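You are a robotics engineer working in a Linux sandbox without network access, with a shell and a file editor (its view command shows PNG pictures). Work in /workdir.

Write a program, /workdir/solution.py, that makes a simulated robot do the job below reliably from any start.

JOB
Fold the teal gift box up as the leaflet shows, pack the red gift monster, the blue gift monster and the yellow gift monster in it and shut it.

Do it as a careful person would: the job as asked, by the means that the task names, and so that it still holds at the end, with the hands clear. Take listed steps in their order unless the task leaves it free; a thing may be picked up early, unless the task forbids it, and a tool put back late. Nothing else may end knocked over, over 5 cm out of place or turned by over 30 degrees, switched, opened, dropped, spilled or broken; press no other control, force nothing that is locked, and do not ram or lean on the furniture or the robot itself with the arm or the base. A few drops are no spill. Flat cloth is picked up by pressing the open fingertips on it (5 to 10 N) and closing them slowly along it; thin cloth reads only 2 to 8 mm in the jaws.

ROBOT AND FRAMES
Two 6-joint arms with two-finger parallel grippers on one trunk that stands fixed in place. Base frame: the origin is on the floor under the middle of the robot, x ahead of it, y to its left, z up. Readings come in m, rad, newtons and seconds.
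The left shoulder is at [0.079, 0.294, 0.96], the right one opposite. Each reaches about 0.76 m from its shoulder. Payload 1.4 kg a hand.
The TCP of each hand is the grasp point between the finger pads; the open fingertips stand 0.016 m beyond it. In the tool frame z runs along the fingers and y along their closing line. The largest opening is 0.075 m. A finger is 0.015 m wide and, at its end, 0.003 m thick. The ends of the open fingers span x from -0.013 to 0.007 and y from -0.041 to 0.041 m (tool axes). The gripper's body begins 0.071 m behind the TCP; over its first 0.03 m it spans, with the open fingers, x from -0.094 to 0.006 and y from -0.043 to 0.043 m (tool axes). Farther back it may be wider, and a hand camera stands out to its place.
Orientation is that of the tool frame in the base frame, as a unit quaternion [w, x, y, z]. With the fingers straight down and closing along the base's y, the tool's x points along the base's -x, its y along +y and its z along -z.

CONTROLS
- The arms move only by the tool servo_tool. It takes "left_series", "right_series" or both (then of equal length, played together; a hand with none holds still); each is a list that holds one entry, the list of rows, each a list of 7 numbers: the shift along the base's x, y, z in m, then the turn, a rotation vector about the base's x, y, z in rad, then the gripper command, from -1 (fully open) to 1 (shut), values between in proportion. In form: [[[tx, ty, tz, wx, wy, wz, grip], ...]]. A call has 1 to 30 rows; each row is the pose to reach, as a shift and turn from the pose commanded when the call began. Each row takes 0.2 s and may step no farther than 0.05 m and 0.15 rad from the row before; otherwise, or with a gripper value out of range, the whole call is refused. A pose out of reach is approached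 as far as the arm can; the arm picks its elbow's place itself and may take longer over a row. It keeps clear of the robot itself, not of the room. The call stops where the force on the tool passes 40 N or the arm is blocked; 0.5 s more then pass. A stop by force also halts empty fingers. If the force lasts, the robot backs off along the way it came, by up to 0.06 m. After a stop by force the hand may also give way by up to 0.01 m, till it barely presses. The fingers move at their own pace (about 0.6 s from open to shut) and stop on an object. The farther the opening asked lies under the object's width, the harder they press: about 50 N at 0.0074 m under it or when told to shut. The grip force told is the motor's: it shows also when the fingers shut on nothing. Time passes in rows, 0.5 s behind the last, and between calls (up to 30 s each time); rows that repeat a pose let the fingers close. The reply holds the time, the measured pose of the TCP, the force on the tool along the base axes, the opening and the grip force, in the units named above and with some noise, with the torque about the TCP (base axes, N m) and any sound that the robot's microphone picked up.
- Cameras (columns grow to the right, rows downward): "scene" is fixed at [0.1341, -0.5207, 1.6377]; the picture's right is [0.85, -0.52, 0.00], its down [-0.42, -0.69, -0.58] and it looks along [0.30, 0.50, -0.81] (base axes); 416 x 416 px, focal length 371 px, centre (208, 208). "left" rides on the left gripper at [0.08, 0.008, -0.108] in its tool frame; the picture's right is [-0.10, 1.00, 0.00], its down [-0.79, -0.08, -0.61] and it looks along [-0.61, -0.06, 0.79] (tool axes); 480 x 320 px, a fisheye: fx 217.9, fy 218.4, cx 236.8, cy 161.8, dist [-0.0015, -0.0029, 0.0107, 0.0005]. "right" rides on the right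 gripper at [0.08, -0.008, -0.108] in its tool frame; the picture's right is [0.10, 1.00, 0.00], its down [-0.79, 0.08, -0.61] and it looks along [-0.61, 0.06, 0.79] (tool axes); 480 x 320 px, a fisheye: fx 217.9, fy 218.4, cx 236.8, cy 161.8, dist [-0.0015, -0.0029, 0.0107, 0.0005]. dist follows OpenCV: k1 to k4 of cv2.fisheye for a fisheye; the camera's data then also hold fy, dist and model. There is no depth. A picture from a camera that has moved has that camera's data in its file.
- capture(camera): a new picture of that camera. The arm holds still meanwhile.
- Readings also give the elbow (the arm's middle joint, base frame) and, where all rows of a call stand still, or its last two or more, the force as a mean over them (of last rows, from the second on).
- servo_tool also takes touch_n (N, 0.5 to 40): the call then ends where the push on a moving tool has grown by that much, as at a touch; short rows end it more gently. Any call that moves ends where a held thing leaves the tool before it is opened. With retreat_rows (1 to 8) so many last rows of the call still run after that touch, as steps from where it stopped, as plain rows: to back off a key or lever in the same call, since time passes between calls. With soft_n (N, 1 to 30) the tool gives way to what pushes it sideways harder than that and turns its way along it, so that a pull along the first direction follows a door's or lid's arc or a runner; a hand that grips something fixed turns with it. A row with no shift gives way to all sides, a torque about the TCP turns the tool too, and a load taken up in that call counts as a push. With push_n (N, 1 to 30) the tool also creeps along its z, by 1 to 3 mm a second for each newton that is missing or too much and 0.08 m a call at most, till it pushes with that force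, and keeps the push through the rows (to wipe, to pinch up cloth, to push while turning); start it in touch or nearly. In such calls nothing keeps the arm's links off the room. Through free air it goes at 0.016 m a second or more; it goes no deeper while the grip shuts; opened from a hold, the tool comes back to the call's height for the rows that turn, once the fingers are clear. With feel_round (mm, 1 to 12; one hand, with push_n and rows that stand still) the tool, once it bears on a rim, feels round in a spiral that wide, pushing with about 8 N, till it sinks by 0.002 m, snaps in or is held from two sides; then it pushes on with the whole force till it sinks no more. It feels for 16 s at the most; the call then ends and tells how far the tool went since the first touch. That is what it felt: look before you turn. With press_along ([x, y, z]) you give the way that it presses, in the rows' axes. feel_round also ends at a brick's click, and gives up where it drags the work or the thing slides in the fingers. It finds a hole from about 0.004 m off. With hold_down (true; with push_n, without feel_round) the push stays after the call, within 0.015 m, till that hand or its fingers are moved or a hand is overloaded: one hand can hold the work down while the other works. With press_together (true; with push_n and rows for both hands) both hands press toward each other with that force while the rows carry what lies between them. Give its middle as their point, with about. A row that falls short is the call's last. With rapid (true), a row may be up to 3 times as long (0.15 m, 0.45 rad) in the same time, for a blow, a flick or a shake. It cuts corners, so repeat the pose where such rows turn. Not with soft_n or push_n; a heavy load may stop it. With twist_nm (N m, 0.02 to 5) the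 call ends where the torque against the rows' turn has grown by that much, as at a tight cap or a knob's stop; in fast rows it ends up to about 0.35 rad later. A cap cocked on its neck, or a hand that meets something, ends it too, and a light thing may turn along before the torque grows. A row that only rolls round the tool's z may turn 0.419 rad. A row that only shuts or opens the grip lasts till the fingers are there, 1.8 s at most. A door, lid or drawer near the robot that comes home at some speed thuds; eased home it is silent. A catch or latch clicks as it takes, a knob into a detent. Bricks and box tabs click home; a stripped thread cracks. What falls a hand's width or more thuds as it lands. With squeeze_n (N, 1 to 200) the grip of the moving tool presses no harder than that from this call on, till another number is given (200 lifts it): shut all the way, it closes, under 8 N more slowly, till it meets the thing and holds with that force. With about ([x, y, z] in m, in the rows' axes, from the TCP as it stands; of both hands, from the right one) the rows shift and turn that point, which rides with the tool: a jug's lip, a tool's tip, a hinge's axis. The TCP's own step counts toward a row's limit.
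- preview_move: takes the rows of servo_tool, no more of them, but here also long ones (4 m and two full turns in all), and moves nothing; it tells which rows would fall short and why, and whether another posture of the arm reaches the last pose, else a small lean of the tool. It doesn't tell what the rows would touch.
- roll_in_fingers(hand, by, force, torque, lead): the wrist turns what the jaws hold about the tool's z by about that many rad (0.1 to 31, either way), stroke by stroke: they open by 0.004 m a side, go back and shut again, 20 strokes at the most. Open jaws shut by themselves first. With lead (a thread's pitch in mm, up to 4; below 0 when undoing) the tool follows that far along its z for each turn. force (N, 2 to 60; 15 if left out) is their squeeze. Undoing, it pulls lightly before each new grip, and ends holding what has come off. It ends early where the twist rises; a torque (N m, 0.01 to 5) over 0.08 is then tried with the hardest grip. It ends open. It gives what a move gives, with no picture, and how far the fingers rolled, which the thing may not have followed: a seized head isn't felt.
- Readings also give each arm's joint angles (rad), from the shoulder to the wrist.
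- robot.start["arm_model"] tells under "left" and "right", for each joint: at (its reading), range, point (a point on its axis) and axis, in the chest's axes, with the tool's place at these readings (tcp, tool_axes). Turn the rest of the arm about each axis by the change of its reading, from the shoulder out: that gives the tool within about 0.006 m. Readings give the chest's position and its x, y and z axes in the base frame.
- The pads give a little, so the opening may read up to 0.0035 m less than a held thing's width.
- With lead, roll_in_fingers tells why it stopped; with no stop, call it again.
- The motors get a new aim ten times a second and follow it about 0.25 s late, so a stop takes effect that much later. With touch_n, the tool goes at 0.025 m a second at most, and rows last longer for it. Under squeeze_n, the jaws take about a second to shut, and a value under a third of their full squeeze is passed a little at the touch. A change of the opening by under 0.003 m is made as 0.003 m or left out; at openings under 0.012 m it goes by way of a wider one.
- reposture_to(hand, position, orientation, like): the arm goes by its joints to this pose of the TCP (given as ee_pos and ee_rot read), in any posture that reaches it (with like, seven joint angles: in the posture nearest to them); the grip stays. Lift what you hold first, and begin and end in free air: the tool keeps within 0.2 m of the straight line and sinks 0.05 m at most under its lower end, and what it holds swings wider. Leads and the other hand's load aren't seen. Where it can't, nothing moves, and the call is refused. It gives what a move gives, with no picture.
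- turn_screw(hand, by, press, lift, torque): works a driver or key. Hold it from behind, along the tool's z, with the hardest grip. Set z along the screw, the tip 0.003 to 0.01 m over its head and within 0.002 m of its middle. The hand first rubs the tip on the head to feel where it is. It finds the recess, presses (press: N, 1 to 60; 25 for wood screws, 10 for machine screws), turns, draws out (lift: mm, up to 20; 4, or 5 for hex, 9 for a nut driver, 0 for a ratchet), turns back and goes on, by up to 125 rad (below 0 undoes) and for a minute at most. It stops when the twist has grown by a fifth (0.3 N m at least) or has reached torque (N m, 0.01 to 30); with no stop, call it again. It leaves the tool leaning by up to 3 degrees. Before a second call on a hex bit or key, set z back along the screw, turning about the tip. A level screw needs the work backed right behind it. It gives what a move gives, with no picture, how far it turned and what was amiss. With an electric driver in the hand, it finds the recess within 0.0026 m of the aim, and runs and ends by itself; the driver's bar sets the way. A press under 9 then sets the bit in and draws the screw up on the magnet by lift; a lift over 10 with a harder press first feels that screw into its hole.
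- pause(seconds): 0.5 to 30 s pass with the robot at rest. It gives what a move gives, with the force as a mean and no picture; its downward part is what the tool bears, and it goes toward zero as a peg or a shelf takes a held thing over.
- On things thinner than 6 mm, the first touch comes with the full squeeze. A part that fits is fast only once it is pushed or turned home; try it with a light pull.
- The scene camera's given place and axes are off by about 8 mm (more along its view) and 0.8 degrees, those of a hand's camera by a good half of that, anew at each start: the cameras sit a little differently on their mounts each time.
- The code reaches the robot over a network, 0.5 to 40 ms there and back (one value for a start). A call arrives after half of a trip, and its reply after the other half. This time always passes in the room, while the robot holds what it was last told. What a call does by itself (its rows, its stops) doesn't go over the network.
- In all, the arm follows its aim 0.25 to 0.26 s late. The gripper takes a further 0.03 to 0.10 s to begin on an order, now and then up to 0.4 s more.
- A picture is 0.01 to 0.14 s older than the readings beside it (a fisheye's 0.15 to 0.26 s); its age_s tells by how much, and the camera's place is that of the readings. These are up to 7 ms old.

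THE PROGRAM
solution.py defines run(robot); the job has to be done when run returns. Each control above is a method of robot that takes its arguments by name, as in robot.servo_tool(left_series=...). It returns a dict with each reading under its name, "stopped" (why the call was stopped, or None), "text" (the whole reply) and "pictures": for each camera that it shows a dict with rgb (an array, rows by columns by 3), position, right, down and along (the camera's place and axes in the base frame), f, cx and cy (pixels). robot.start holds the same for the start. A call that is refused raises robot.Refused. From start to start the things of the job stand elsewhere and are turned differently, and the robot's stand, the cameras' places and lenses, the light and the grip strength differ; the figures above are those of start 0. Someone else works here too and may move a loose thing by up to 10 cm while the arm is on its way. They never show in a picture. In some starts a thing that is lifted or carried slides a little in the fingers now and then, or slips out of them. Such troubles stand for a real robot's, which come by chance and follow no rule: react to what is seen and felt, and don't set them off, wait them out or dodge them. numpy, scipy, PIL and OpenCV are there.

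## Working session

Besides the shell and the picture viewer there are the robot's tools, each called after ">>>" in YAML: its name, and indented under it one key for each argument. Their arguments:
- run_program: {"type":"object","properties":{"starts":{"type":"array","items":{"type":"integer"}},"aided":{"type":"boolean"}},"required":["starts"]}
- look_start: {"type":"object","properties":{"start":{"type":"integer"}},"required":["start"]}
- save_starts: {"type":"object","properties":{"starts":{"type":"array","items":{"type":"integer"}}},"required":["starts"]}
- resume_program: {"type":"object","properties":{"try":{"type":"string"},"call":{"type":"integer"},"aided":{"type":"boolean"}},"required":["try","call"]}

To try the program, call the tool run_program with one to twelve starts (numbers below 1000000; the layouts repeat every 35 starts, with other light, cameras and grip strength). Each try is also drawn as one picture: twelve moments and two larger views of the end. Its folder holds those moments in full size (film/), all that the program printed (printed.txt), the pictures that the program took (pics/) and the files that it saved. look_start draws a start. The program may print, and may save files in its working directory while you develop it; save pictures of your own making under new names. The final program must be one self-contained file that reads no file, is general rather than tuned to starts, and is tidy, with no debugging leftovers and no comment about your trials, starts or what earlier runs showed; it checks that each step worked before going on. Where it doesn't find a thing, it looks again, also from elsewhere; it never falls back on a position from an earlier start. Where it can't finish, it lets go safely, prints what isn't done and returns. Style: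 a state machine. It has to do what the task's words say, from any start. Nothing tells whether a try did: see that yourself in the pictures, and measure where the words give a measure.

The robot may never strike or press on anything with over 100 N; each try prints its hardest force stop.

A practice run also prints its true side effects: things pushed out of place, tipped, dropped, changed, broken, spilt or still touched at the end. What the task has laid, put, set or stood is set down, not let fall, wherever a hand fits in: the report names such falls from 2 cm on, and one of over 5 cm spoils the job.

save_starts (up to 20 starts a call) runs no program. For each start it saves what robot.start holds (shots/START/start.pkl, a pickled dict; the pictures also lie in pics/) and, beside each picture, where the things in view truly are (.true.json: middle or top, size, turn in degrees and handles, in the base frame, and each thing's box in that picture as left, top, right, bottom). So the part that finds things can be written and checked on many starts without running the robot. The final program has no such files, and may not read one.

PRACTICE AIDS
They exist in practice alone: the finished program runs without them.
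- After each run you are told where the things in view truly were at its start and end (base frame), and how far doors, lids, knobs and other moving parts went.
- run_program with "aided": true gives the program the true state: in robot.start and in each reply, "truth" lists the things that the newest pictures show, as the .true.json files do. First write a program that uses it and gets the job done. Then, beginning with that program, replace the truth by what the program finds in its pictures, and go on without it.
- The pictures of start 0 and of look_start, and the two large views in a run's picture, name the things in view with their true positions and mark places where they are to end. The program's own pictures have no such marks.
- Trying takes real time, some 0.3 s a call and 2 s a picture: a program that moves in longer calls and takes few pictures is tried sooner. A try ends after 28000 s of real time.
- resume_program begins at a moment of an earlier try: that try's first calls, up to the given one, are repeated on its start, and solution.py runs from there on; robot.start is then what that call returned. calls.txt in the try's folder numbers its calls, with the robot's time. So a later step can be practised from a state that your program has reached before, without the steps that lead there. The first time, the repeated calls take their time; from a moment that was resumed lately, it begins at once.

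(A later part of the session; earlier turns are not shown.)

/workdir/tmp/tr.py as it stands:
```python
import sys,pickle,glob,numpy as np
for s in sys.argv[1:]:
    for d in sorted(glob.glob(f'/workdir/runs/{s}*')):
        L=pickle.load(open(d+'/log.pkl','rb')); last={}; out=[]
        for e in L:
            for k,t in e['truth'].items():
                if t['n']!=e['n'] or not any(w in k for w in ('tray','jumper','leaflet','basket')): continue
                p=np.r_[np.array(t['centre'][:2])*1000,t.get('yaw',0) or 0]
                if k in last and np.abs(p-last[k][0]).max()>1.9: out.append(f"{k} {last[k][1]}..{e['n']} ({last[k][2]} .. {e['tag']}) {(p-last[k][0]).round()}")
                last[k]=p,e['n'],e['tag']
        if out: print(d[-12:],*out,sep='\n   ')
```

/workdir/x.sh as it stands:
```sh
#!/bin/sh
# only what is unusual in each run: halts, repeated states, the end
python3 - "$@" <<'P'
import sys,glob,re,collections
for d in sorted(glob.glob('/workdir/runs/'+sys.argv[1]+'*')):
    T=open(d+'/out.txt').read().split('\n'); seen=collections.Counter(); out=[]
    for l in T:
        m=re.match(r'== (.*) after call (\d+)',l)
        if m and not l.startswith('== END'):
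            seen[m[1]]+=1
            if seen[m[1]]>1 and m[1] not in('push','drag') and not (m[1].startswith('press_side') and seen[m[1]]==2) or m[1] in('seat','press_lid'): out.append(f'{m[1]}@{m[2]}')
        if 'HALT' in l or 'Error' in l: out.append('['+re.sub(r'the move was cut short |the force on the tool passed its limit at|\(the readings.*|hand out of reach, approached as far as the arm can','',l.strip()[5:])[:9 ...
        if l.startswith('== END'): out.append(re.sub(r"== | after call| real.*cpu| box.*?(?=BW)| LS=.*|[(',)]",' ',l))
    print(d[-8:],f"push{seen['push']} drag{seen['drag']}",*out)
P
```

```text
truly, at the start (base frame, m): teal gift box middle [0.534, 0.1, 0.741], turned -169.0 degrees; gift monster middle [0.342, -0.112, 0.76], turned -165.0 degrees; teal gift box inside top [0.534, 0.099, 0.743], turned -169.0 degrees; gift monster middle [0.363, -0.19, 0.759], turned -165.0 degrees; gift monster middle [0.385, -0.267, 0.76], turned -165.0 degrees; gift tray middle [0.363, -0.189, 0.745], turned -165.0 degrees; teal gift box right side middle [0.422, 0.079, 0.741], turned to 0.0 degrees (shut 90.0, open 0.0); teal gift box right front ear middle [0.403, 0.177, 0.741], turned to -0.0 degrees (shut 90.0, open 0.0); teal gift box right back ear middle [0.441, -0.018, 0.741], turned to 0.0 degrees (shut 90.0, open 0.0); teal gift box right lid wing middle [0.47, -0.111, 0.741], turned to 0.0 degrees (shut 90.0, open 0.0); teal gift box front wall middle [0.515, 0.197, 0.741], turned to -0.0 degrees (shut 90.0, open 0.0); teal gift box wall top middle [0.51, 0.225, 0.741], turned to -0.0 degrees (shut 90.0, open 0.0); teal gift box back wall middle [0.553, 0.003, 0.741], turned to -0.0 degrees (shut 90.0, open 0.0); teal gift box inner wall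 middle [0.504, 0.252, 0.741], turned to -0.0 degrees (shut 90.0, open 0.0); teal gift box lid flap middle [0.587, -0.176, 0.741], turned to 0.0 degrees (shut 90.0, open 0.0); teal gift box lid middle [0.57, -0.088, 0.741], turned to 0.0 degrees (shut 90.0, open 0.0)
truly, at the end (base frame, m): teal gift box wall top middle [0.398, -0.004, 0.791], turned to 84.7 degrees (shut 90.0, open 0.0); teal gift box front wall middle [0.398, -0.008, 0.766], turned to 89.4 degrees (shut 90.0, open 0.0); teal gift box inner wall middle [0.399, -0.001, 0.767], turned to 94.4 degrees (shut 90.0, open 0.0); teal gift box back wall middle [0.419, 0.14, 0.766], turned to 87.5 degrees (shut 90.0, open 0.0); teal gift box lid flap middle [0.399, 0.004, 0.767], turned to 85.9 degrees (shut 90.0, open 0.0); teal gift box lid middle [0.409, 0.073, 0.789], turned to 93.8 degrees (shut 90.0, open 0.0); teal gift box left lid wing middle [0.326, 0.082, 0.77], turned to 94.2 degrees (shut 90.0, open 0.0); teal gift box left side middle [0.321, 0.078, 0.766], turned to 91.3 degrees (shut 90.0, open 0.0); gift tray middle [0.363, -0.189, 0.745], turned -165.0 degrees; teal gift box right side middle [0.496, 0.053, 0.766], turned to 91.4 degrees (shut 90.0, open 0.0)
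truly, parts that move: teal gift box right side turns from 90 (shut) to 0 (open) degrees: 0 at the start, -0.1 to 160.3 on the way, 91.4 at the end; teal gift box right front ear turns from 90 (shut) to 0 (open) degrees: -0 at the start, -76.3 to 172 on the way, 89.6 at the end; teal gift box right back ear turns from 90 (shut) to 0 (open) degrees: 0 at the start, -76.3 to 172 on the way, 89.5 at the end; teal gift box right lid wing turns from 90 (shut) to 0 (open) degrees: 0 at the start, 0 to 172 on the way, 94.2 at the end; teal gift box front wall turns from 90 (shut) to 0 (open) degrees: -0 at the start, -0 to 90.8 on the way, 89.4 at the end; teal gift box wall top turns from 90 (shut) to 0 (open) degrees: -0 at the start, -0 to 98.4 on the way, 84.7 at the end; teal gift box back wall turns from 90 (shut) to 0 (open) degrees: -0 at the start, -2.7 to 90.6 on the way, 87.5 at the end; teal gift box inner wall turns from 90 (shut) to 0 (open) degrees: -0 at the start, -0 to 110.4 on the way, 94.4 at the end

start 104: the program ran to its end; ended at 640 s after 420 calls; force stops 0; side effects: none; picture: runs/100_start104/film.png
truly, at the start (base frame, m): teal gift box middle [0.359, 0.175, 0.741], turned -38.0 degrees; gift monster middle [0.562, -0.183, 0.76], turned 110.0 degrees; teal gift box inside top [0.36, 0.177, 0.743], turned -38.0 degrees; gift monster middle [0.486, -0.21, 0.759], turned 110.0 degrees; gift monster middle [0.411, -0.238, 0.76], turned 110.0 degrees; teal gift box wall top middle [0.281, 0.076, 0.741], turned to -0.0 degrees (shut 90.0, open 0.0); teal gift box inner wall middle [0.264, 0.054, 0.741], turned to -0.0 degrees (shut 90.0, open 0.0); teal gift box front wall middle [0.298, 0.098, 0.741], turned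 to -0.0 degrees (shut 90.0, open 0.0); teal gift box left front ear middle [0.208, 0.167, 0.741], turned to -0.0 degrees (shut 90.0, open 0.0); teal gift box right front ear middle [0.386, 0.026, 0.741], turned to -0.0 degrees (shut 90.0, open 0.0); teal gift box left side middle [0.27, 0.245, 0.741], turned to 0.0 degrees (shut 90.0, open 0.0); teal gift box right side middle [0.448, 0.105, 0.741], turned to 0.0 degrees (shut 90.0, open 0.0); teal gift box back wall middle [0.42, 0.253, 0.741], turned to -0.0 degrees (shut 90.0, open 0.0); orange jumper middle [0.613, -0.487, 0.769], its own corners (two of the hem, then the upper outer ends) [[0.719, -0.494, 0.744], [0.515, -0.558, 0.743], [0.559, -0.498, 0.743], [0.61, -0.436, 0.743]], the middle of its top edge [0.644, -0.542, 0.741], 17% lying open; teal gift box left back ear middle [0.331, 0.323, 0.741], turned to 0.0 degrees (shut 90.0, open 0.0); teal gift box right back ear middle [0.509, 0.182, 0.741], turned to 0.0 degrees (shut 90.0, open 0.0)
truly, at the end (base frame, m): teal gift box wall top middle [0.405, -0.014, 0.791], turned to 82.8 degrees (shut 90.0, open 0.0); teal gift box back wall middle [0.415, 0.132, 0.766], turned to 87.6 degrees (shut 90.0, open 0.0); teal gift box front wall middle [0.405, -0.017, 0.766], turned to 89.5 degrees (shut 90.0, open 0.0); teal gift box inner wall middle [0.406, -0.01, 0.767], turned to 96.3 degrees (shut 90.0, open 0.0); teal gift box lid flap middle [0.406, -0.006, 0.765], turned to 85.3 degrees (shut 90.0, open 0.0); teal gift box lid middle [0.41, 0.064, 0.788], turned to 94.4 degrees (shut 90.0, open 0.0); teal gift box left lid wing middle [0.327, 0.067, 0.769], turned to 94.4 degrees (shut 90.0, open 0.0); teal gift box left side middle [0.321, 0.062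, 0.766], turned to 90.5 degrees (shut 90.0, open 0.0); teal gift box right side middle [0.498, 0.051, 0.766], turned to 91.5 degrees (shut 90.0, open 0.0); gift tray middle [0.487, -0.21, 0.745], turned 110.0 degrees
truly, parts that move: teal gift box wall top turns from 90 (shut) to 0 (open) degrees: -0 at the start, -0 to 91 on the way, 82.8 at the end; teal gift box inner wall turns from 90 (shut) to 0 (open) degrees: -0 at the start, -0 to 109.4 on the way, 96.3 at the end; teal gift box front wall turns from 90 (shut) to 0 (open) degrees: -0 at the start, -0 to 90.6 on the way, 89.5 at the end; teal gift box left front ear turns from 90 (shut) to 0 (open) degrees: -0 at the start, -78.9 to 172 on the way, 89.6 at the end; teal gift box right front ear turns from 90 (shut) to 0 (open) degrees: -0 at the start, -78.4 to 172 on the way, 89.6 at the end; teal gift box left side turns from 90 (shut) to 0 (open) degrees: 0 at the start, -1.1 to 161.3 on the way, 90.5 at the end; teal gift box right side turns from 90 (shut) to 0 (open) degrees: 0 at the start, -0.1 to 160.9 on the way, 91.5 at the end; teal gift box back wall turns from 90 (shut) to 0 (open) degrees: -0 at the start, -1.9 to 90.5 on the way, 87.6 at the end

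start 105: the program ran to its end; ended at 780 s after 470 calls; force stops 0; side effects: none; picture: runs/100_start105/film.png
truly, at the start (base frame, m): teal gift box middle [0.521, 0.232, 0.741], turned -28.0 degrees; gift monster middle [0.586, -0.062, 0.76], turned 111.0 degrees; teal gift box inside top [0.522, 0.233, 0.743], turned -28.0 degrees; gift monster middle [0.51, -0.091, 0.759], turned 111.0 degrees; gift monster middle [0.436, -0.12, 0.76], turned 111.0 degrees; teal gift box left front ear middle [0.374, 0.197, 0.741], turned to -0.0 degrees (shut 90.0, open 0.0); teal gift box left side middle [0.421, 0.285, 0.741], turned to 0.0 degrees (shut 90.0, open 0.0); teal gift box inner wall middle [0.448, 0.096, 0.741], turned to -0.0 degrees (shut 90.0, open 0.0); teal gift box wall top middle [0.461, 0.12, 0.741], turned to -0.0 degrees (shut 90.0, open 0.0); teal gift box front wall middle [0.474, 0.145, 0.741], turned to -0.0 degrees (shut 90.0, open 0.0); teal gift box left back ear middle [0.467, 0.372, 0.741], turned to 0.0 degrees (shut 90.0, open 0.0); teal gift box right front ear middle [0.574, 0.09, 0.741], turned to -0.0 degrees (shut 90.0, open 0.0); teal gift box back wall middle [0.567, 0.319, 0.741], turned to -0.0 degrees (shut 90.0, open 0.0); teal gift box right side middle [0.621, 0.178, 0.741], turned to 0.0 degrees (shut 90.0, open 0.0)
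truly, at the end (base frame, m): teal gift box middle [0.456, 0.091, 0.741], turned -11.0 degrees; teal gift box wall top middle [0.442, 0.021, 0.791], turned to 81.9 degrees (shut 90.0, open 0.0); teal gift box front wall middle [0.441, 0.018, 0.766], turned to 89.5 degrees (shut 90.0, open 0.0); teal gift box inner wall middle [0.442, 0.025, 0.767], turned to 97.1 degrees (shut 90.0, open 0.0); teal gift box left back ear middle [0.409, 0.173, 0.766], turned to 89.4 degrees (shut 90.0, open 0.0); teal gift box back wall middle [0.47, 0.165, 0.766], turned to 87.6 degrees (shut 90.0, open 0.0); teal gift box lid middle [0.457, 0.098, 0.787], turned to 95.1 degrees (shut 90.0, open 0.0); teal gift box left lid wing middle [0.377, 0.112, 0.769], turned to 98.9 degrees (shut 90.0, open 0.0); gift tray middle [0.511, -0.091, 0.745], turned 111.0 degrees; teal gift box left side middle [0.368, 0.108, 0.766], turned to 89.8 degrees (shut 90.0, open 0.0); teal gift box right side middle [0.542, 0.074, 0.766], turned to 91.5 degrees (shut 90.0, open 0.0)
truly, parts that move: teal gift box left front ear turns from 90 (shut) to 0 (open) degrees: -0 at the start, -78.8 to 172 on the way, 89.6 at the end; teal gift box left side turns from 90 (shut) to 0 (open) degrees: 0 at the start, 0 to 161.1 on the way, 89.8 at the end; teal gift box inner wall turns from 90 (shut) to 0 (open) degrees: -0 at the start, -0 to 110.1 on the way, 97.1 at the end; teal gift box wall top turns from 90 (shut) to 0 (open) degrees: -0 at the start, -0 to 90.5 on the way, 81.9 at the end; teal gift box front wall turns from 90 (shut) to 0 (open) degrees: -0 at the start, -0.1 to 90.6 on the way, 89.5 at the end; teal gift box left back ear turns from 90 (shut) to 0 (open) degrees: 0 at the start,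 -78.9 to 172 on the way, 89.4 at the end; teal gift box right front ear turns from 90 (shut) to 0 (open) degrees: -0 at the start, -76.7 to 172 on the way, 89.6 at the end; teal gift box back wall turns from 90 (shut) to 0 (open) degrees: -0 at the start, -2.1 to 90.5 on the way, 87.6 at the end
```

```bash
cd /workdir && ./x.sh 100; for d in runs/100_*; do grep -h MON $d/out.txt | tail -1 | cut -c1-170; done; cd tmp; python3 tr.py 100
```

```text
start100 push2 drag3 fold_ear right back@213 fold_ear right back@239  END   done     478 t=712.2 =41 BW=88 LID=95 LF=84 
start101 push3 drag3 [73 (stopped in row 8 (left hand): the arm was blocked (hand on something outside); the com] raise_sides@82 [89 (stopped in row 8 (left hand): the arm was blocked (hand on something outside); the com] raise_sides@109 [141 (stopped in row 2 (left hand):  40 N ] [261 the right hand cannot reach [567.  98. 772.]] fold_ear right back@268 [460 the right hand cannot reach [594. -86. 847.]] pack blue@467 [519 the box is not as it was] shut@526  END   done     545 t=847.9 =110 BW=88 LID=94 LF=85 
start102 push4 drag4 [85 the left hand would meet the trunk at [332. 336. 790.]] raise_sides@103 [271 (left : row 1 (row 1: the arm would meet the other arm; short by 0.026 m and 0.07 rad)] front_wall@280 [422 (right : row 1 (row 1: the arm would meet the robot's body; short by 0.022 m and 0.017] pack red@431 [473 the right hand cannot reach [483.  87. 855.]]  END   done     523 t=824.1 =80 BW=88 LID=95 LF=85 
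start103 push5 drag2 [51 (stopped in row 5 (left hand):  40 N ] [233 (stopped in row 5 (right hand):  40 N ] fold_ear right back@242  END   done     481 t=733.7 =49 BW=88 LID=94 LF=86 
start104 push1 drag2  END   done     420 t=640.3 =34 BW=88 LID=94 LF=85 
start105 push2 drag4 press_wing left@293 [396 the right hand cannot reach [441. 140. 855.]]  END   done     470 t=779.5 =120 BW=88 LID=95 LF=85 
_start94 push4 drag2 [438 the box is not as it was] shut@445  END   done     464 t=704.7 =42 BW=88 LID=95 LF=85 
_start95 push4 drag3 [240 (left : row 1 (row 1: the arm would meet the other arm; short by 0.035 m and 0.087 rad] front_wall@260  END   done     470 t=737.3 =48 BW=88 LID=95 LF=85 
_start96 push4 drag4 fold_ear left back@197  END   done     487 t=820.7 =119 BW=88 LID=94 LF=86 
_start97 push4 drag3  END   done     456 t=719.9 =44 BW=88 LID=95 LF=85 
_start98 push1 drag5 [55 the left hand would meet the trunk at [326. 316. 798.]] raise_sides@62  END   done     469 t=770.5 =112 BW=88 LID=95 LF=84 
_start99 push2 drag2  END   done     425 t=651.8 =40 BW=88 LID=95 LF=84 
478 MON r[-42, 43] b[29, 51] y[2, 0] ['blue', 'red', 'yellow'] | [-39, 31, 19] [32, 34, 18] [1, -11, 19]
545 MON r[-37, 34] b[43, 35] y[1, -6] ['blue', 'red', 'yellow'] | [-40, 34, 19] [38, 29, 18] [-4, -11, 19]
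523 MON r[-37, 42] b[35, 40] y[1, -2] ['blue', 'red', 'yellow'] | [-42, 29, 19] [30, 26, 18] [-3, -17, 19]
481 MON r[-37, 28] b[39, 36] y[-5, -6] ['blue', 'red', 'yellow'] | [-38, 26, 19] [42, 33, 18] [0, -9, 19]
420 MON r[-36, 31] b[43, 43] y[3, -9] ['blue', 'red', 'yellow'] | [-43, 28, 19] [35, 36, 18] [0, -12, 19]
470 MON r[-35, 43] b[45, 55] y[5, 6] ['blue', 'red', 'yellow'] | [-41, 32, 19] [39, 42, 18] [-1, -8, 19]
464 MON r[-41, 45] b[42, 47] y[-7, -4] ['blue', 'red', 'yellow'] | [-39, 37, 19] [42, 41, 18] [-3, -12, 19]
470 MON r[-34, 46] b[39, 40] y[3, 0] ['blue', 'red', 'yellow'] | [-39, 42, 19] [34, 33, 18] [-1, -4, 19]
487 MON r[-43, 34] b[40, 36] y[2, 3] ['blue', 'red', 'yellow'] | [-44, 30, 19] [39, 28, 18] [-6, -3, 21]
456 MON r[-44, 36] b[37, 41] y[-3, -3] ['blue', 'red', 'yellow'] | [-42, 33, 19] [37, 31, 18] [-4, -7, 19]
469 MON r[-39, 46] b[38, 56] y[-2, 3] ['blue', 'red', 'yellow'] | [-41, 23, 19] [38, 33, 18] [-5, -17, 19]
425 MON r[-37, 37] b[40, 43] y[1, 5] ['blue', 'red', 'yellow'] | [-41, 29, 19] [37, 35, 18] [0, 0, 19]
100_start102
   gift tray 264..274 (inspect .. front_wall) [-2. -2.  1.]
/100_start96
   gift box leaflet 64..325 (push .. press_wing left) [ 2. -1. -1.]
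```

```bash
cd /workdir && cat src/c_box.py src/d_sight.py; sed -n 1,84p src/e_eyes.py
```

```text
# ---------------------------------------------------------------- the box

# Box axes: origin under the base's middle, +x to the right, +y toward the lid.
# Each panel is given on the flat blank: parent, a point of its crease, the way from the crease outward, outline.
CARD = 3.0
MID = CARD / 2


def both_halves(half):
    return half + [(-x, y) for x, y in reversed(half)]


def blank_panels():
    panels = {
        "base": (None, None, None, both_halves([(89, -74), (89, 74)])),
        "front wall": ("base", (0, -74), (0, -1), both_halves([(90, -123.5), (90, -74)])),
        "wall top": ("front wall", (0, -123.5), (0, -1), both_halves([(86, -130), (86, -123.5)])),
        "inner wall": ("wall top", (0, -130), (0, -1),
                       both_halves([(33, -176), (33, -179), (66, -179), (66, -176), (83, -176), (85.5, -130)])),
        "back wall": ("base", (0, 74), (0, 1), both_halves([(88.5, 74), (88.5, 123)])),
        "lid": ("back wall", (0, 123), (0, 1), both_halves([(84.5, 123), (84.5, 261)])),
        "lid flap": ("lid", (0, 261), (0, 1), both_halves([(79, 261), (68, 301)]))}
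    right = {
        "side": ("base", (89, 0), (1, 0), [(89, -71), (138, -71), (138, 71), (89, 71)]),
        "front ear": ("side", (114, -71), (0, -1), [(92, -71), (92, -129), (126, -129), (136, -109), (136.5, -71)]),
        "back ear": ("side", (114, 71), (0, 1), [(92.5, 71), (136.5, 71), (136, 107), (126, 127), (92.5, 127)]),
        "lid wing": ("lid", (84.5, 190), (1, 0),
                     [(84.5, 129), (93, 132), (104, 142), (115, 156), (125.5, 175), (125.5, 238), (84.5, 254)])}
    for s, hand in (-1, "left "), (1, "right "):
        for name, (parent, pivot, out, outline) in right.items():
            panels[hand + name] = (hand + parent if parent == "side" else parent, (s * pivot[0], pivot[1]),
                                   (s * out[0], out[1]), [(s * x, y) for x, y in outline[::s]])
    return panels


PANELS = blank_panels()
CREASES = [name for name in PANELS if name != "base"]


def rim_points(outline):
    """Points a few millimetres apart along an outline, and its direction there."""
    corners = np.c_[outline, np.full(len(outline), MID)]
    points, along = [], []
    for a, b in zip(corners, np.roll(corners, -1, 0)):
        n = int(norm(b - a) // 5) + 1
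        points += list(a + (b - a) * (np.arange(n)[:, None] + 0.5) / n)
        along += [unit(b - a)] * n
    turn = np.sign(cv2.contourArea(np.float32(outline), True))
    return np.array(points), np.array(along) * turn


def lineage(name):
    return [] if name == "base" else lineage(PANELS[name][0]) + [name]


RIMS = [rim_points(panel[3]) for panel in PANELS.values()]
RIM_PANEL = np.concatenate([np.full(len(points), i) for i, (points, _) in enumerate(RIMS)])
MOVED_BY = np.array([[name in lineage(panel) for name in CREASES] for panel in PANELS])


MIDDLE_OF_BLANK, FRICTION_RADIUS = np.array([0, 55, 0]), 145


def blank_pushes():
    """The ways to push the flat blank with a fingertip, from its notches and edges. For each: where the tip comes down,
    where it meets the card, and the blank's places as the tip goes on in even steps."""
    nooks = [(92, -135, 135, 45), (104, 135, 205, 50), (86, 263, 222, 30), (132, 205, 180, 0), (20, -183, 90, 0), (50, -185, 90, 0),
             (15, 307, 270, 0), (45, 307, 270, 0), *((144, y, 180, 0) for y in (-85, -30, 15, 55, 90))]
    pushes = []
    for (x, y, inward, cone), s in product(nooks, (-1, 1)):
        tip = np.array([s * x, y, 0])
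        for angle in np.unique(inward + cone * np.linspace(-1, 1, 5)):
            arm, shift = tip - MIDDLE_OF_BLANK, np.array([s * cos(angle), sin(angle), 0])
            spin = np.cross(arm, shift) / FRICTION_RADIUS ** 2
            step = (shift - np.cross(spin, MIDDLE_OF_BLANK) + np.degrees(spin)) / norm(shift + np.cross(spin, arm))
            places = list(accumulate([5 * step] * 63, placed, initial=np.zeros(3)))
            pushes.append((tip - 22 * np.array([s * cos(inward), sin(inward), 0]), tip, places[::3]))
    return map(np.array, zip(*pushes))


LANDINGS, CONTACTS, PUSHED = blank_pushes()


class Box:
    """The box's place on the table and the angle of each crease."""

    def __init__(self, x, y, yaw, angles=None):
        self.place = np.array([x, y, wrap(yaw)], float)
        self.angles = {name: 0.0 for name in CREASES} | (angles or {})
        self.frame = on_table(*self.place)
        self.frames = {"base": self.frame}

    def bent(self, angles):
        return Box(*self.place, self.angles | angles)

    def moved(self, place):
        return Box(*place, self.angles)

    def covered(self):
        """Whether the lid leans over the box."""
        return self.angles["back wall"] + self.angles["lid"] > 110

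    def panel(self, name, angle=None):
        """The frame that takes points of the flat blank to where this panel has them."""
        if angle is None:
            if name not in self.frames:
                self.frames[name] = self.panel(name, self.angles[name])
            return self.frames[name]
        parent, pivot, out, _ = PANELS[name]
        return self.panel(parent).turned(rot(out[1] * angle, -out[0] * angle), np.array([*pivot, MID]))

    def rim(self):
        """Points along all panels' edges."""
        return np.vstack([self.panel(name)(points) for name, (points, _) in zip(PANELS, RIMS)])

    def rim_axes(self):
        """At each of those points, the edge's direction and the panel's normal."""
        along = np.vstack([along @ self.panel(name).R.T for name, (_, along) in zip(PANELS, RIMS)])
        return along, np.array([self.panel(name).R[:, 2] for name in PANELS])[RIM_PANEL]

    def hinges(self):
        """A point on each crease and its axis."""
        creases = [(self.panel(parent), pivot, out) for parent, pivot, out, _ in map(PANELS.get, CREASES)]
        return np.array([(F((*pivot, MID)), F.R @ (out[1], -out[0], 0)) for F, pivot, out in creases]).transpose(1, 0, 2)


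# ---------------------------------------------------------------- seeing the box

WOOD = np.array([173.0, 144, 106])    # the table's colour in white light
COLOURS = "red", "blue", "yellow"
MONSTER = 20    # how high a monster's middle lies


def disc(radius):
    return cv2.getStructuringElement(cv2.MORPH_ELLIPSE, (2 * radius + 1,) * 2)


def joined(mask, seeds):
    """The blobs of a mask that hold a seed."""
    _, blobs = cv2.connectedComponents(mask)
    return np.isin(blobs, blobs[(mask & seeds) > 0])


def at_pixels(image, uv):
    """The image's values at these pixels; zero outside."""
    u, v = np.moveaxis(np.rint(uv).astype(int), -1, 0)
    inside = (u >= 0) & (v >= 0) & (u < image.shape[1]) & (v < image.shape[0])
    return image[v * inside, u * inside] * inside


class Picture:
    """A picture with its lens and camera frame, sorted into teal card, bare table and the rest."""

    def __init__(self, data):
        self.given = self.camera = Frame(expr(logr(np.array([data["right"], data["down"], data["along"]]).T)), np.array(data["position"]) * 1000)
        self.focal, self.centre = np.array([data["f"], data.get("fy", data["f"])]), np.array([data["cx"], data["cy"]]) - 0.5
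        self.lens = np.r_[data["dist"][::-1], 1] if "dist" in data else None
        self.rgb = cv2.GaussianBlur(np.float32(data["rgb"]), (0, 0), 0.7)

    def sort(self, hands):
        """Sorts the pixels; `hands` holds points on each part of the hands, which may look like the table."""
        hidden = np.zeros(self.rgb.shape[:2], np.uint8)
        for part in map(self.camera.local, hands):
            if part[:, 2].min() > 10:
                cv2.fillPoly(hidden, [cv2.convexHull(np.int32(self.pixels(part)))], 1)
        r, g, b = np.moveaxis(self.rgb, -1, 0)
        teal = (g - r > 6 + 0.13 * g) & (b - g < 0.55 * (g - r)) & (b - r > 0.4 * (g - r))
        wood = (r - b > 8 + 0.16 * r) & (b > 0.25 * r) & (g > 0.58 * r) | (r > 240) & (r - b > 10)
        self.teal = cv2.morphologyEx(np.uint8(teal), cv2.MORPH_OPEN, disc(1))
        self.clear = (1 - cv2.dilate(hidden, disc(4))) & (cv2.blur(r + g + b, (15, 15)) > 25)
        self.wood = self.clear & wood
        self.evidence = np.int8(self.teal) - np.int8(self.wood)
        self.find_outline((g + b) / 2 - r)

    def bare(self):
        """The table's pixels, without those of white things in warm light."""
        r, _, b = np.moveaxis(self.rgb, -1, 0)
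        warmth = (r - b) / (r + 1)
        usual = np.median(np.r_[warmth[(self.wood > 0) & (r < 245)], 0.3])
        return (self.wood > 0) & np.where(r < 245, warmth > 0.7 * usual, r - b > 30)

    def pixels(self, local):
        """Where points given in the camera's frame are in the picture."""
        across, depth = local[..., :2], local[..., 2]
        if self.lens is None:
            return self.centre + self.focal * across / depth.clip(1e-3)[..., None]
        off = norm(across) + 1e-9
        angle = np.arctan2(off, depth).clip(0, 1.5)
        return self.centre + self.focal * across * (angle * np.polyval(self.lens, angle ** 2) / off)[..., None]

    def rays(self, uv):
        across = (uv - self.centre) / self.focal
        off = norm(across) + 1e-9
        angle = np.arctan(off) if self.lens is None else off
        for _ in range(0 if self.lens is None else 6):
            angle = off / np.polyval(self.lens, angle ** 2)
        return np.concatenate([across * (np.sin(angle) / off)[..., None], np.cos(angle)[..., None]], -1)

    def project(self, points):
        return self.pixels(self.camera.local(points))

    def find_outline(self, tealness):
        """The rays along the border between card and table, with their outward normals."""
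        solid = cv2.morphologyEx(self.teal, cv2.MORPH_CLOSE, disc(2))
        uv = np.argwhere(solid > cv2.erode(solid, disc(1)))[::2, ::-1].astype(float)
        smooth = cv2.GaussianBlur(tealness, (0, 0), 1.2)
        out = -unit(np.stack([at_pixels(slope, uv) for slope in np.gradient(smooth)[::-1]], -1))
        keep = (at_pixels(self.wood, uv + 4 * out) & at_pixels(self.teal, uv - 2 * out)) > at_pixels(self.teal, uv + 8 * out)
        uv, out = uv[keep], out[keep]
        steps = np.arange(-2.5, 3.1, 0.5)
        profile = map_coordinates(tealness, (uv[:, None] + steps[:, None] * out[:, None]).T[::-1], order=1, mode="nearest").T
        fall = -np.diff(profile)
        fall = (fall - 0.4 * fall.max(1, keepdims=True)).clip(0) + 1e-6
        uv = uv + out * (fall @ (steps[1:] - 0.25) / fall.sum(1))[:, None]
        self.outline = self.rays(uv)
        self.outward = unit(self.rays(uv + out) - self.outline)

    def wedge_point(self, near):
        """The ray to the top of a wedge that shows about there against a plain ground, in a list; else an empty list."""
        u, v = corner = np.rint(self.pixels(near)).astype(int) - 9
        window = cv2.resize(self.rgb[v:v + 19, u:u + 19], None, fx=4, fy=4)
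        ground, wedge = np.median(window[:8], (0, 1)), np.median(window[-8:, 28:48], (0, 1))
        share = (window - ground) @ (wedge - ground) / (norm(wedge - ground) ** 2 + 1)
        if norm(wedge - ground) < 50 or np.abs(share[:12]).max() > 0.3 or np.abs(share[:40, [0, -1]]).max() > 0.3:
            return []
        uv = np.argwhere(share > 0.5)[:, ::-1]
        top = uv[:, 1].min()
        return [self.rays(corner + (np.array([uv[uv[:, 1] < top + 8, 0].mean(), top]) - 1.5) / 4)]

    def monster(self, colour, table):
        """The middle of the monster of this colour, if it shows whole on the table; else None."""
        balance = np.median(np.vstack([self.rgb[(self.wood > 0) & (self.rgb[..., 0] < 245)], WOOD]), 0)
        r, g, b = np.moveaxis(self.rgb * WOOD / WOOD[0] * balance[0] / balance, -1, 0)
        tinted = {"red": (r > 1.7 * g + 8) & (b > 0.6 * g), "blue": (b > 1.45 * r + 8) & (b > 1.25 * g), "yellow": (b < 0.54 * g - 4) & (g > 0.5 * r)}
        pure = g - b > 0.44 * r if colour == "yellow" else tinted[colour]    # orange is not yellow
        uv = self.project(CELLS + (0, 0, MONSTER))
        cells = np.uint8(at_pixels(cv2.morphologyEx(np.uint8(tinted[colour]), cv2.MORPH_OPEN, disc(1)), uv) * table.holds(CELLS))
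        blobs, found = cells * cv2.connectedComponents(cv2.morphologyEx(cells, cv2.MORPH_CLOSE, disc(4)))[1], []
        for blob in np.unique(blobs)[1:]:
            hull = cv2.moments(cv2.convexHull(np.float32(CELLS[blobs == blob, :2])))
            middle = np.array([hull["m10"], hull["m01"], (TABLE + MONSTER) * hull["m00"]]) / (hull["m00"] + 1e-6)
            around = middle + [(32 * cos(a), 32 * sin(a), 0) for a in range(0, 360, 30)]
            if 600 < hull["m00"] < 3600 and at_pixels(pure, uv[blobs == blob]).mean() > 0.5 and at_pixels(self.clear, self.project(around)).all():
                found.append((hull["m00"], *middle))
        return np.array(max(found)[1:]) if found else None

    def drawn(self, local):
        """The mask of a box whose rim points are given in the camera's frame."""
        mask, uv = np.zeros_like(self.teal), np.int32(self.pixels(local).clip(-2000, 2000) * 8)
        for i in range(len(PANELS)):
            cv2.fillPoly(mask, [uv[RIM_PANEL == i]], 1, shift=3)
        return mask

    def agreement(self, rim, camera=None):
        """The number of teal pixels that a box with this rim covers, less the table pixels that it covers."""
        return int((self.evidence * self.drawn((camera or self.camera).local(rim))).sum())

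    def misfit(self, rim, camera):
        """The areas, in square millimetres, where the picture bears this box out and where it contradicts it."""
        mask = self.drawn(camera.local(rim))
        wide = cv2.dilate(mask, disc(2))
        wrong = (joined(self.teal, mask) > wide).sum() + (cv2.erode(mask, disc(2)) & joined(self.wood, 1 - wide)).sum()
        return np.array([(mask & self.teal).sum(), wrong]) * (norm(camera.p - rim.mean(0)) / self.focal[0]) ** 2

    def matches(self, camera, rim, along, normal, scale):
        """Pairs of a rim point on the box's silhouette and an outline ray. Gives the rim points' numbers, by how many
        pixels they stand out, how that grows as they shift, and weights."""
        local, f = camera.local(rim), self.focal[0]
        far, along, normal = norm(local), along @ camera.R, normal @ camera.R
        out = unit(np.cross(local, along))
        out *= np.sign(dot(out, np.cross(along, normal)))[:, None]
        uv = self.pixels(local + out * np.maximum(5, 2.5 * far / f)[:, None])
        free = np.flatnonzero((at_pixels(1 - self.drawn(local), uv) > 0) & (local[:, 2] > 0.2 * far))
        if len(free) < 5 or len(self.outline) < 5:
            return np.zeros(0, int), np.zeros(0), np.zeros((0, 3)), np.zeros(0)
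        ray, stiff = local / far[:, None], 6 + 2 * scale
        model, seen = np.c_[f * ray[free], stiff * out[free]], np.c_[f * self.outline, stiff * self.outward]
        i, j = free[cKDTree(model).query(seen)[1]], np.arange(len(seen))
        if scale > 2:
            shown = at_pixels(self.evidence, uv[free]) != 0
            i, j = np.r_[i, free[shown]], np.r_[j, cKDTree(seen).query(model[shown])[1]]
        apart = f * (ray[i] - self.outline[j])
        beyond = dot(apart, out[i]) + MID * np.abs(dot(out[i], normal[i])) * f / far[i]
        aside = (norm(apart - dot(apart, out[i])[:, None] * out[i]) - 3 * f / far[i]).clip(0)
        weight = (dot(out[i], self.outward[j]) > 0.75) / (1 + (beyond ** 2 + aside ** 2) / (2 * scale) ** 2) ** 2
        return i, beyond, out[i] * (f / far[i])[:, None], weight


def fit_box(box, pictures, slack, shake, scales=(10, 7, 5, 3.5, 2.5, 1.7, 1.2, 0.9, 0.7, 0.7)):
    """Moves and bends the box till its silhouette lies on the pictures' outlines. `slack` is how far its place and
    angles, and `shake` how far the cameras (mm, degrees) may be off. Gives the box, and for each picture the camera's
    frame and how firmly the outline sets that."""
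    n = 3 + len(CREASES)
    prior = 1 / np.r_[slack, np.tile(np.repeat([shake[0], np.radians(shake[1])], 3), len(pictures))] ** 2
    first, x = np.r_[box.place, [box.angles[name] for name in CREASES]], np.zeros(len(prior))
    for scale in scales:
        rim, axes, (pivots, hinges) = box.rim(), box.rim_axes(), box.hinges()
        H, pull, firmness = np.diag(prior), prior * x, []
        for k, picture in enumerate(pictures):
            own = slice(n + 6 * k, n + 6 * k + 6)
            camera = picture.camera.nudged(x[own])
            i, beyond, slope, weight = picture.matches(camera, rim, *axes, scale)
            J, world = np.zeros((len(i), len(x))), slope @ camera.R.T
            J[:, :2], J[:, 2] = world[:, :2], np.radians(np.cross(rim[i] - box.frame.p, world)[:, 2])
            J[:, 3:n] = np.radians(dot(np.cross(rim[i, None] - pivots, world[:, None]), hinges)) * MOVED_BY[RIM_PANEL[i]]
            J[:, own] = -np.c_[slope, np.cross(camera.local(rim[i]), slope)]
            weighted = J.T * weight / (1.5 + scale) ** 2
            H, pull = H + weighted @ J, pull + weighted @ beyond
            firmness.append(weighted[own] @ J[:, own])
        x -= np.linalg.solve(H, pull)
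        box = Box(*(first + x[:n])[:3], dict(zip(CREASES, (first + x[:n])[3:])))
    return box, [picture.camera.nudged(twist) for picture, twist in zip(pictures, x[n:].reshape(-1, 6))], firmness


def search_box(box, pictures, reach, turn):
    """A few unlike places, within `reach` and `turn` of the box's own, where much of it falls on teal and little on bare table."""
    points = box.frame.local(box.rim())
    middles = np.array([points[RIM_PANEL == i].mean(0) for i in range(len(PANELS))])[RIM_PANEL]
    points = (points + 6 * unit(middles - points))[::9]
    steps = np.arange(-reach, reach + 1, 12)
    shifts = np.stack(np.meshgrid(steps, steps, [0]), -1).reshape(-1, 3)
    found, best = [], []
    for yaw in box.place[2] + np.arange(-turn, turn + 1, 7.5):
        placed = on_table(*box.place[:2], yaw)(points) + shifts[:, None]
        score = sum(at_pixels(picture.evidence, picture.project(placed)).sum(1) for picture in pictures)
        found.append((score.max(), *(box.place + shifts[score.argmax()])[:2], yaw))
    for _, *place in sorted(found, reverse=True):
        if all(abs(wrap(place[2] - other.place[2])) > 25 for other in best):
            best.append(box.moved(place))
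    return best[:3]


# ---------------------------------------------------------------- the cameras

BACKLASH = np.array([5, 2, 0.7, 1.5, 1.5, 1.8]) * 1e-3    # radians
WIDE = 20, 14, 10, 10, 7, 5, 3.5, 2.5, 1.7, 1.2, 0.9, 0.7, 0.7    # pixels by which a fit reaches out, round by round
MIDDLE, NARROW = WIDE[3:], WIDE[5:]
TIPS = np.array([(6.8, -39, 14), (6.8, 39, 14)])    # the open fingers' ends as the hand's camera sees them


class Eye:
    """A camera with its errors: those of the joints that carry it, then that of its seat."""

    def __init__(self, name, arm=None):
        self.name, self.arm, self.error = name, arm, np.zeros(12)
        self.spread = np.repeat([0.025, 4, 0.009] if arm else [1, 8, 0.014], [6, 3, 3])

    def picture(self, reply, arms):
        picture, arm = Picture(reply["pictures"][self.name]), self.arm
        picture.eye = self
        if arm:
            picture.joints = arm.q - BACKLASH * np.clip((arm.sent_q - arm.q) / 0.012, -1, 1)
            picture.given, picture.open = arm.chain.pose(arm.q).inverse() @ picture.given, arm.opening > OPEN - 1
        self.place(picture)
        picture.sort([hand.pose()(part) for hand in arms for part in hand_parts(hand.opening)[1:]])
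        return picture

    def place(self, picture):
        """Sets where the picture was truly taken from; gives how that changes with the errors."""
        tool, points, axes = self.arm.chain.links(picture.joints + self.error[:6]) if self.arm else (WORLD, *np.zeros((2, 6, 3)))
        picture.camera = camera = (tool @ picture.given).nudged(self.error[6:])
        return np.c_[np.c_[np.cross(axes, camera.p - points) @ camera.R, axes @ camera.R].T, np.eye(6)]

    def fingertips(self, pictures):
        """What the fingertips in its pictures say of the camera's seat: a firmness, and the pull against it."""
        pictures = [picture for picture in pictures if picture.eye is self and self.arm and picture.open]
        H, pull = np.zeros((6, 6)), np.zeros(6)
        for tip in pictures[0].given.nudged(self.error[6:]).local(TIPS) if pictures else ():
            rays = [ray for picture in pictures for ray in picture.wedge_point(tip)]
            if len(rays) > 1:
                ray = unit(np.median(rays, 0))
                across, J = (EYE - np.outer(ray, ray)) / 0.6 ** 2, np.c_[-EYE, np.cross(EYE, tip)]
                H, pull = H + J.T @ across @ J, pull + J.T @ across @ tip
        return H, pull


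def slack_of(shift=0.01, turn=0.01, bend=0.01, loose=()):
    """How far a box's place and creases may be off."""
    return np.r_[shift, shift, turn, [25 if name in loose else bend for name in CREASES]]


def calibrate(eyes, sightings):
    """Finds the cameras' errors from pairs of the flat blank and pictures of it, and puts the blanks right.
    The blank is taken to have stayed from one sighting to the next unless the pictures say otherwise."""
    n, ties = 12 * len(eyes), np.full(len(sightings) - 1, 1e-3)
    noise = np.diag(np.repeat([0.5, 0.002], 3) ** 2)
    x = np.r_[np.ravel([eye.error for eye in eyes]), np.ravel([box.place for box, _ in sightings])]
    prior = np.r_[np.ravel([eye.spread ** -2 for eye in eyes]), np.zeros(len(x) - n)]
    for shake, scales in ((8, 3), WIDE), ((2, 0.7), NARROW):
        seen, seats = [], [eye.error[6:] for eye in eyes]
        tips = [eye.fingertips([p for _, pictures in sightings for p in pictures if scales is NARROW]) for eye in eyes]
        for k, (box, pictures) in enumerate(sightings):
            _, cameras, firmness = fit_box(box, pictures, slack_of(), shake, scales)
            seen += [(k, picture, box.frame.inverse() @ camera, np.linalg.solve(np.eye(6) + firm @ noise, firm))
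                     for picture, camera, firm in zip(pictures, cameras, firmness)]
        for turn in range(15):
            H, pull = np.diag(prior + 1e-6), prior * x
            for k, picture, camera, firm in seen:
                own, at = 12 * eyes.index(picture.eye), n + 3 * k
                J, B = np.zeros((6, len(x))), on_table(*x[at:at + 3])
                J[:, own:own + 12], C = picture.eye.place(picture), B @ camera
                J[:3, at:at + 2], J[:, at + 2] = -C.R[:2].T, -np.radians(np.r_[np.cross(EYE[2], C.p - B.p) @ C.R, C.R[2]])
                off = C.twist_to(picture.camera)
                picture.chi = off @ firm @ off  # dev
                weighted = J.T @ firm / (1 + off @ firm @ off / 25 * (turn > 1))
                H, pull = H + weighted @ J, pull + weighted @ off
            for k, (firm, off) in enumerate(tips):
                own = slice(12 * k + 6, 12 * k + 12)
                H[own, own] += firm
                pull[own] += off + firm @ (x[own] - seats[k])
            for k in range(len(ties)):
                J = np.zeros((3, len(x)))
                J[:, n + 3 * k:n + 3 * k + 6] = np.c_[-EYE, EYE]
                moved, scale = J @ x, np.array([1, 1, 9])
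```

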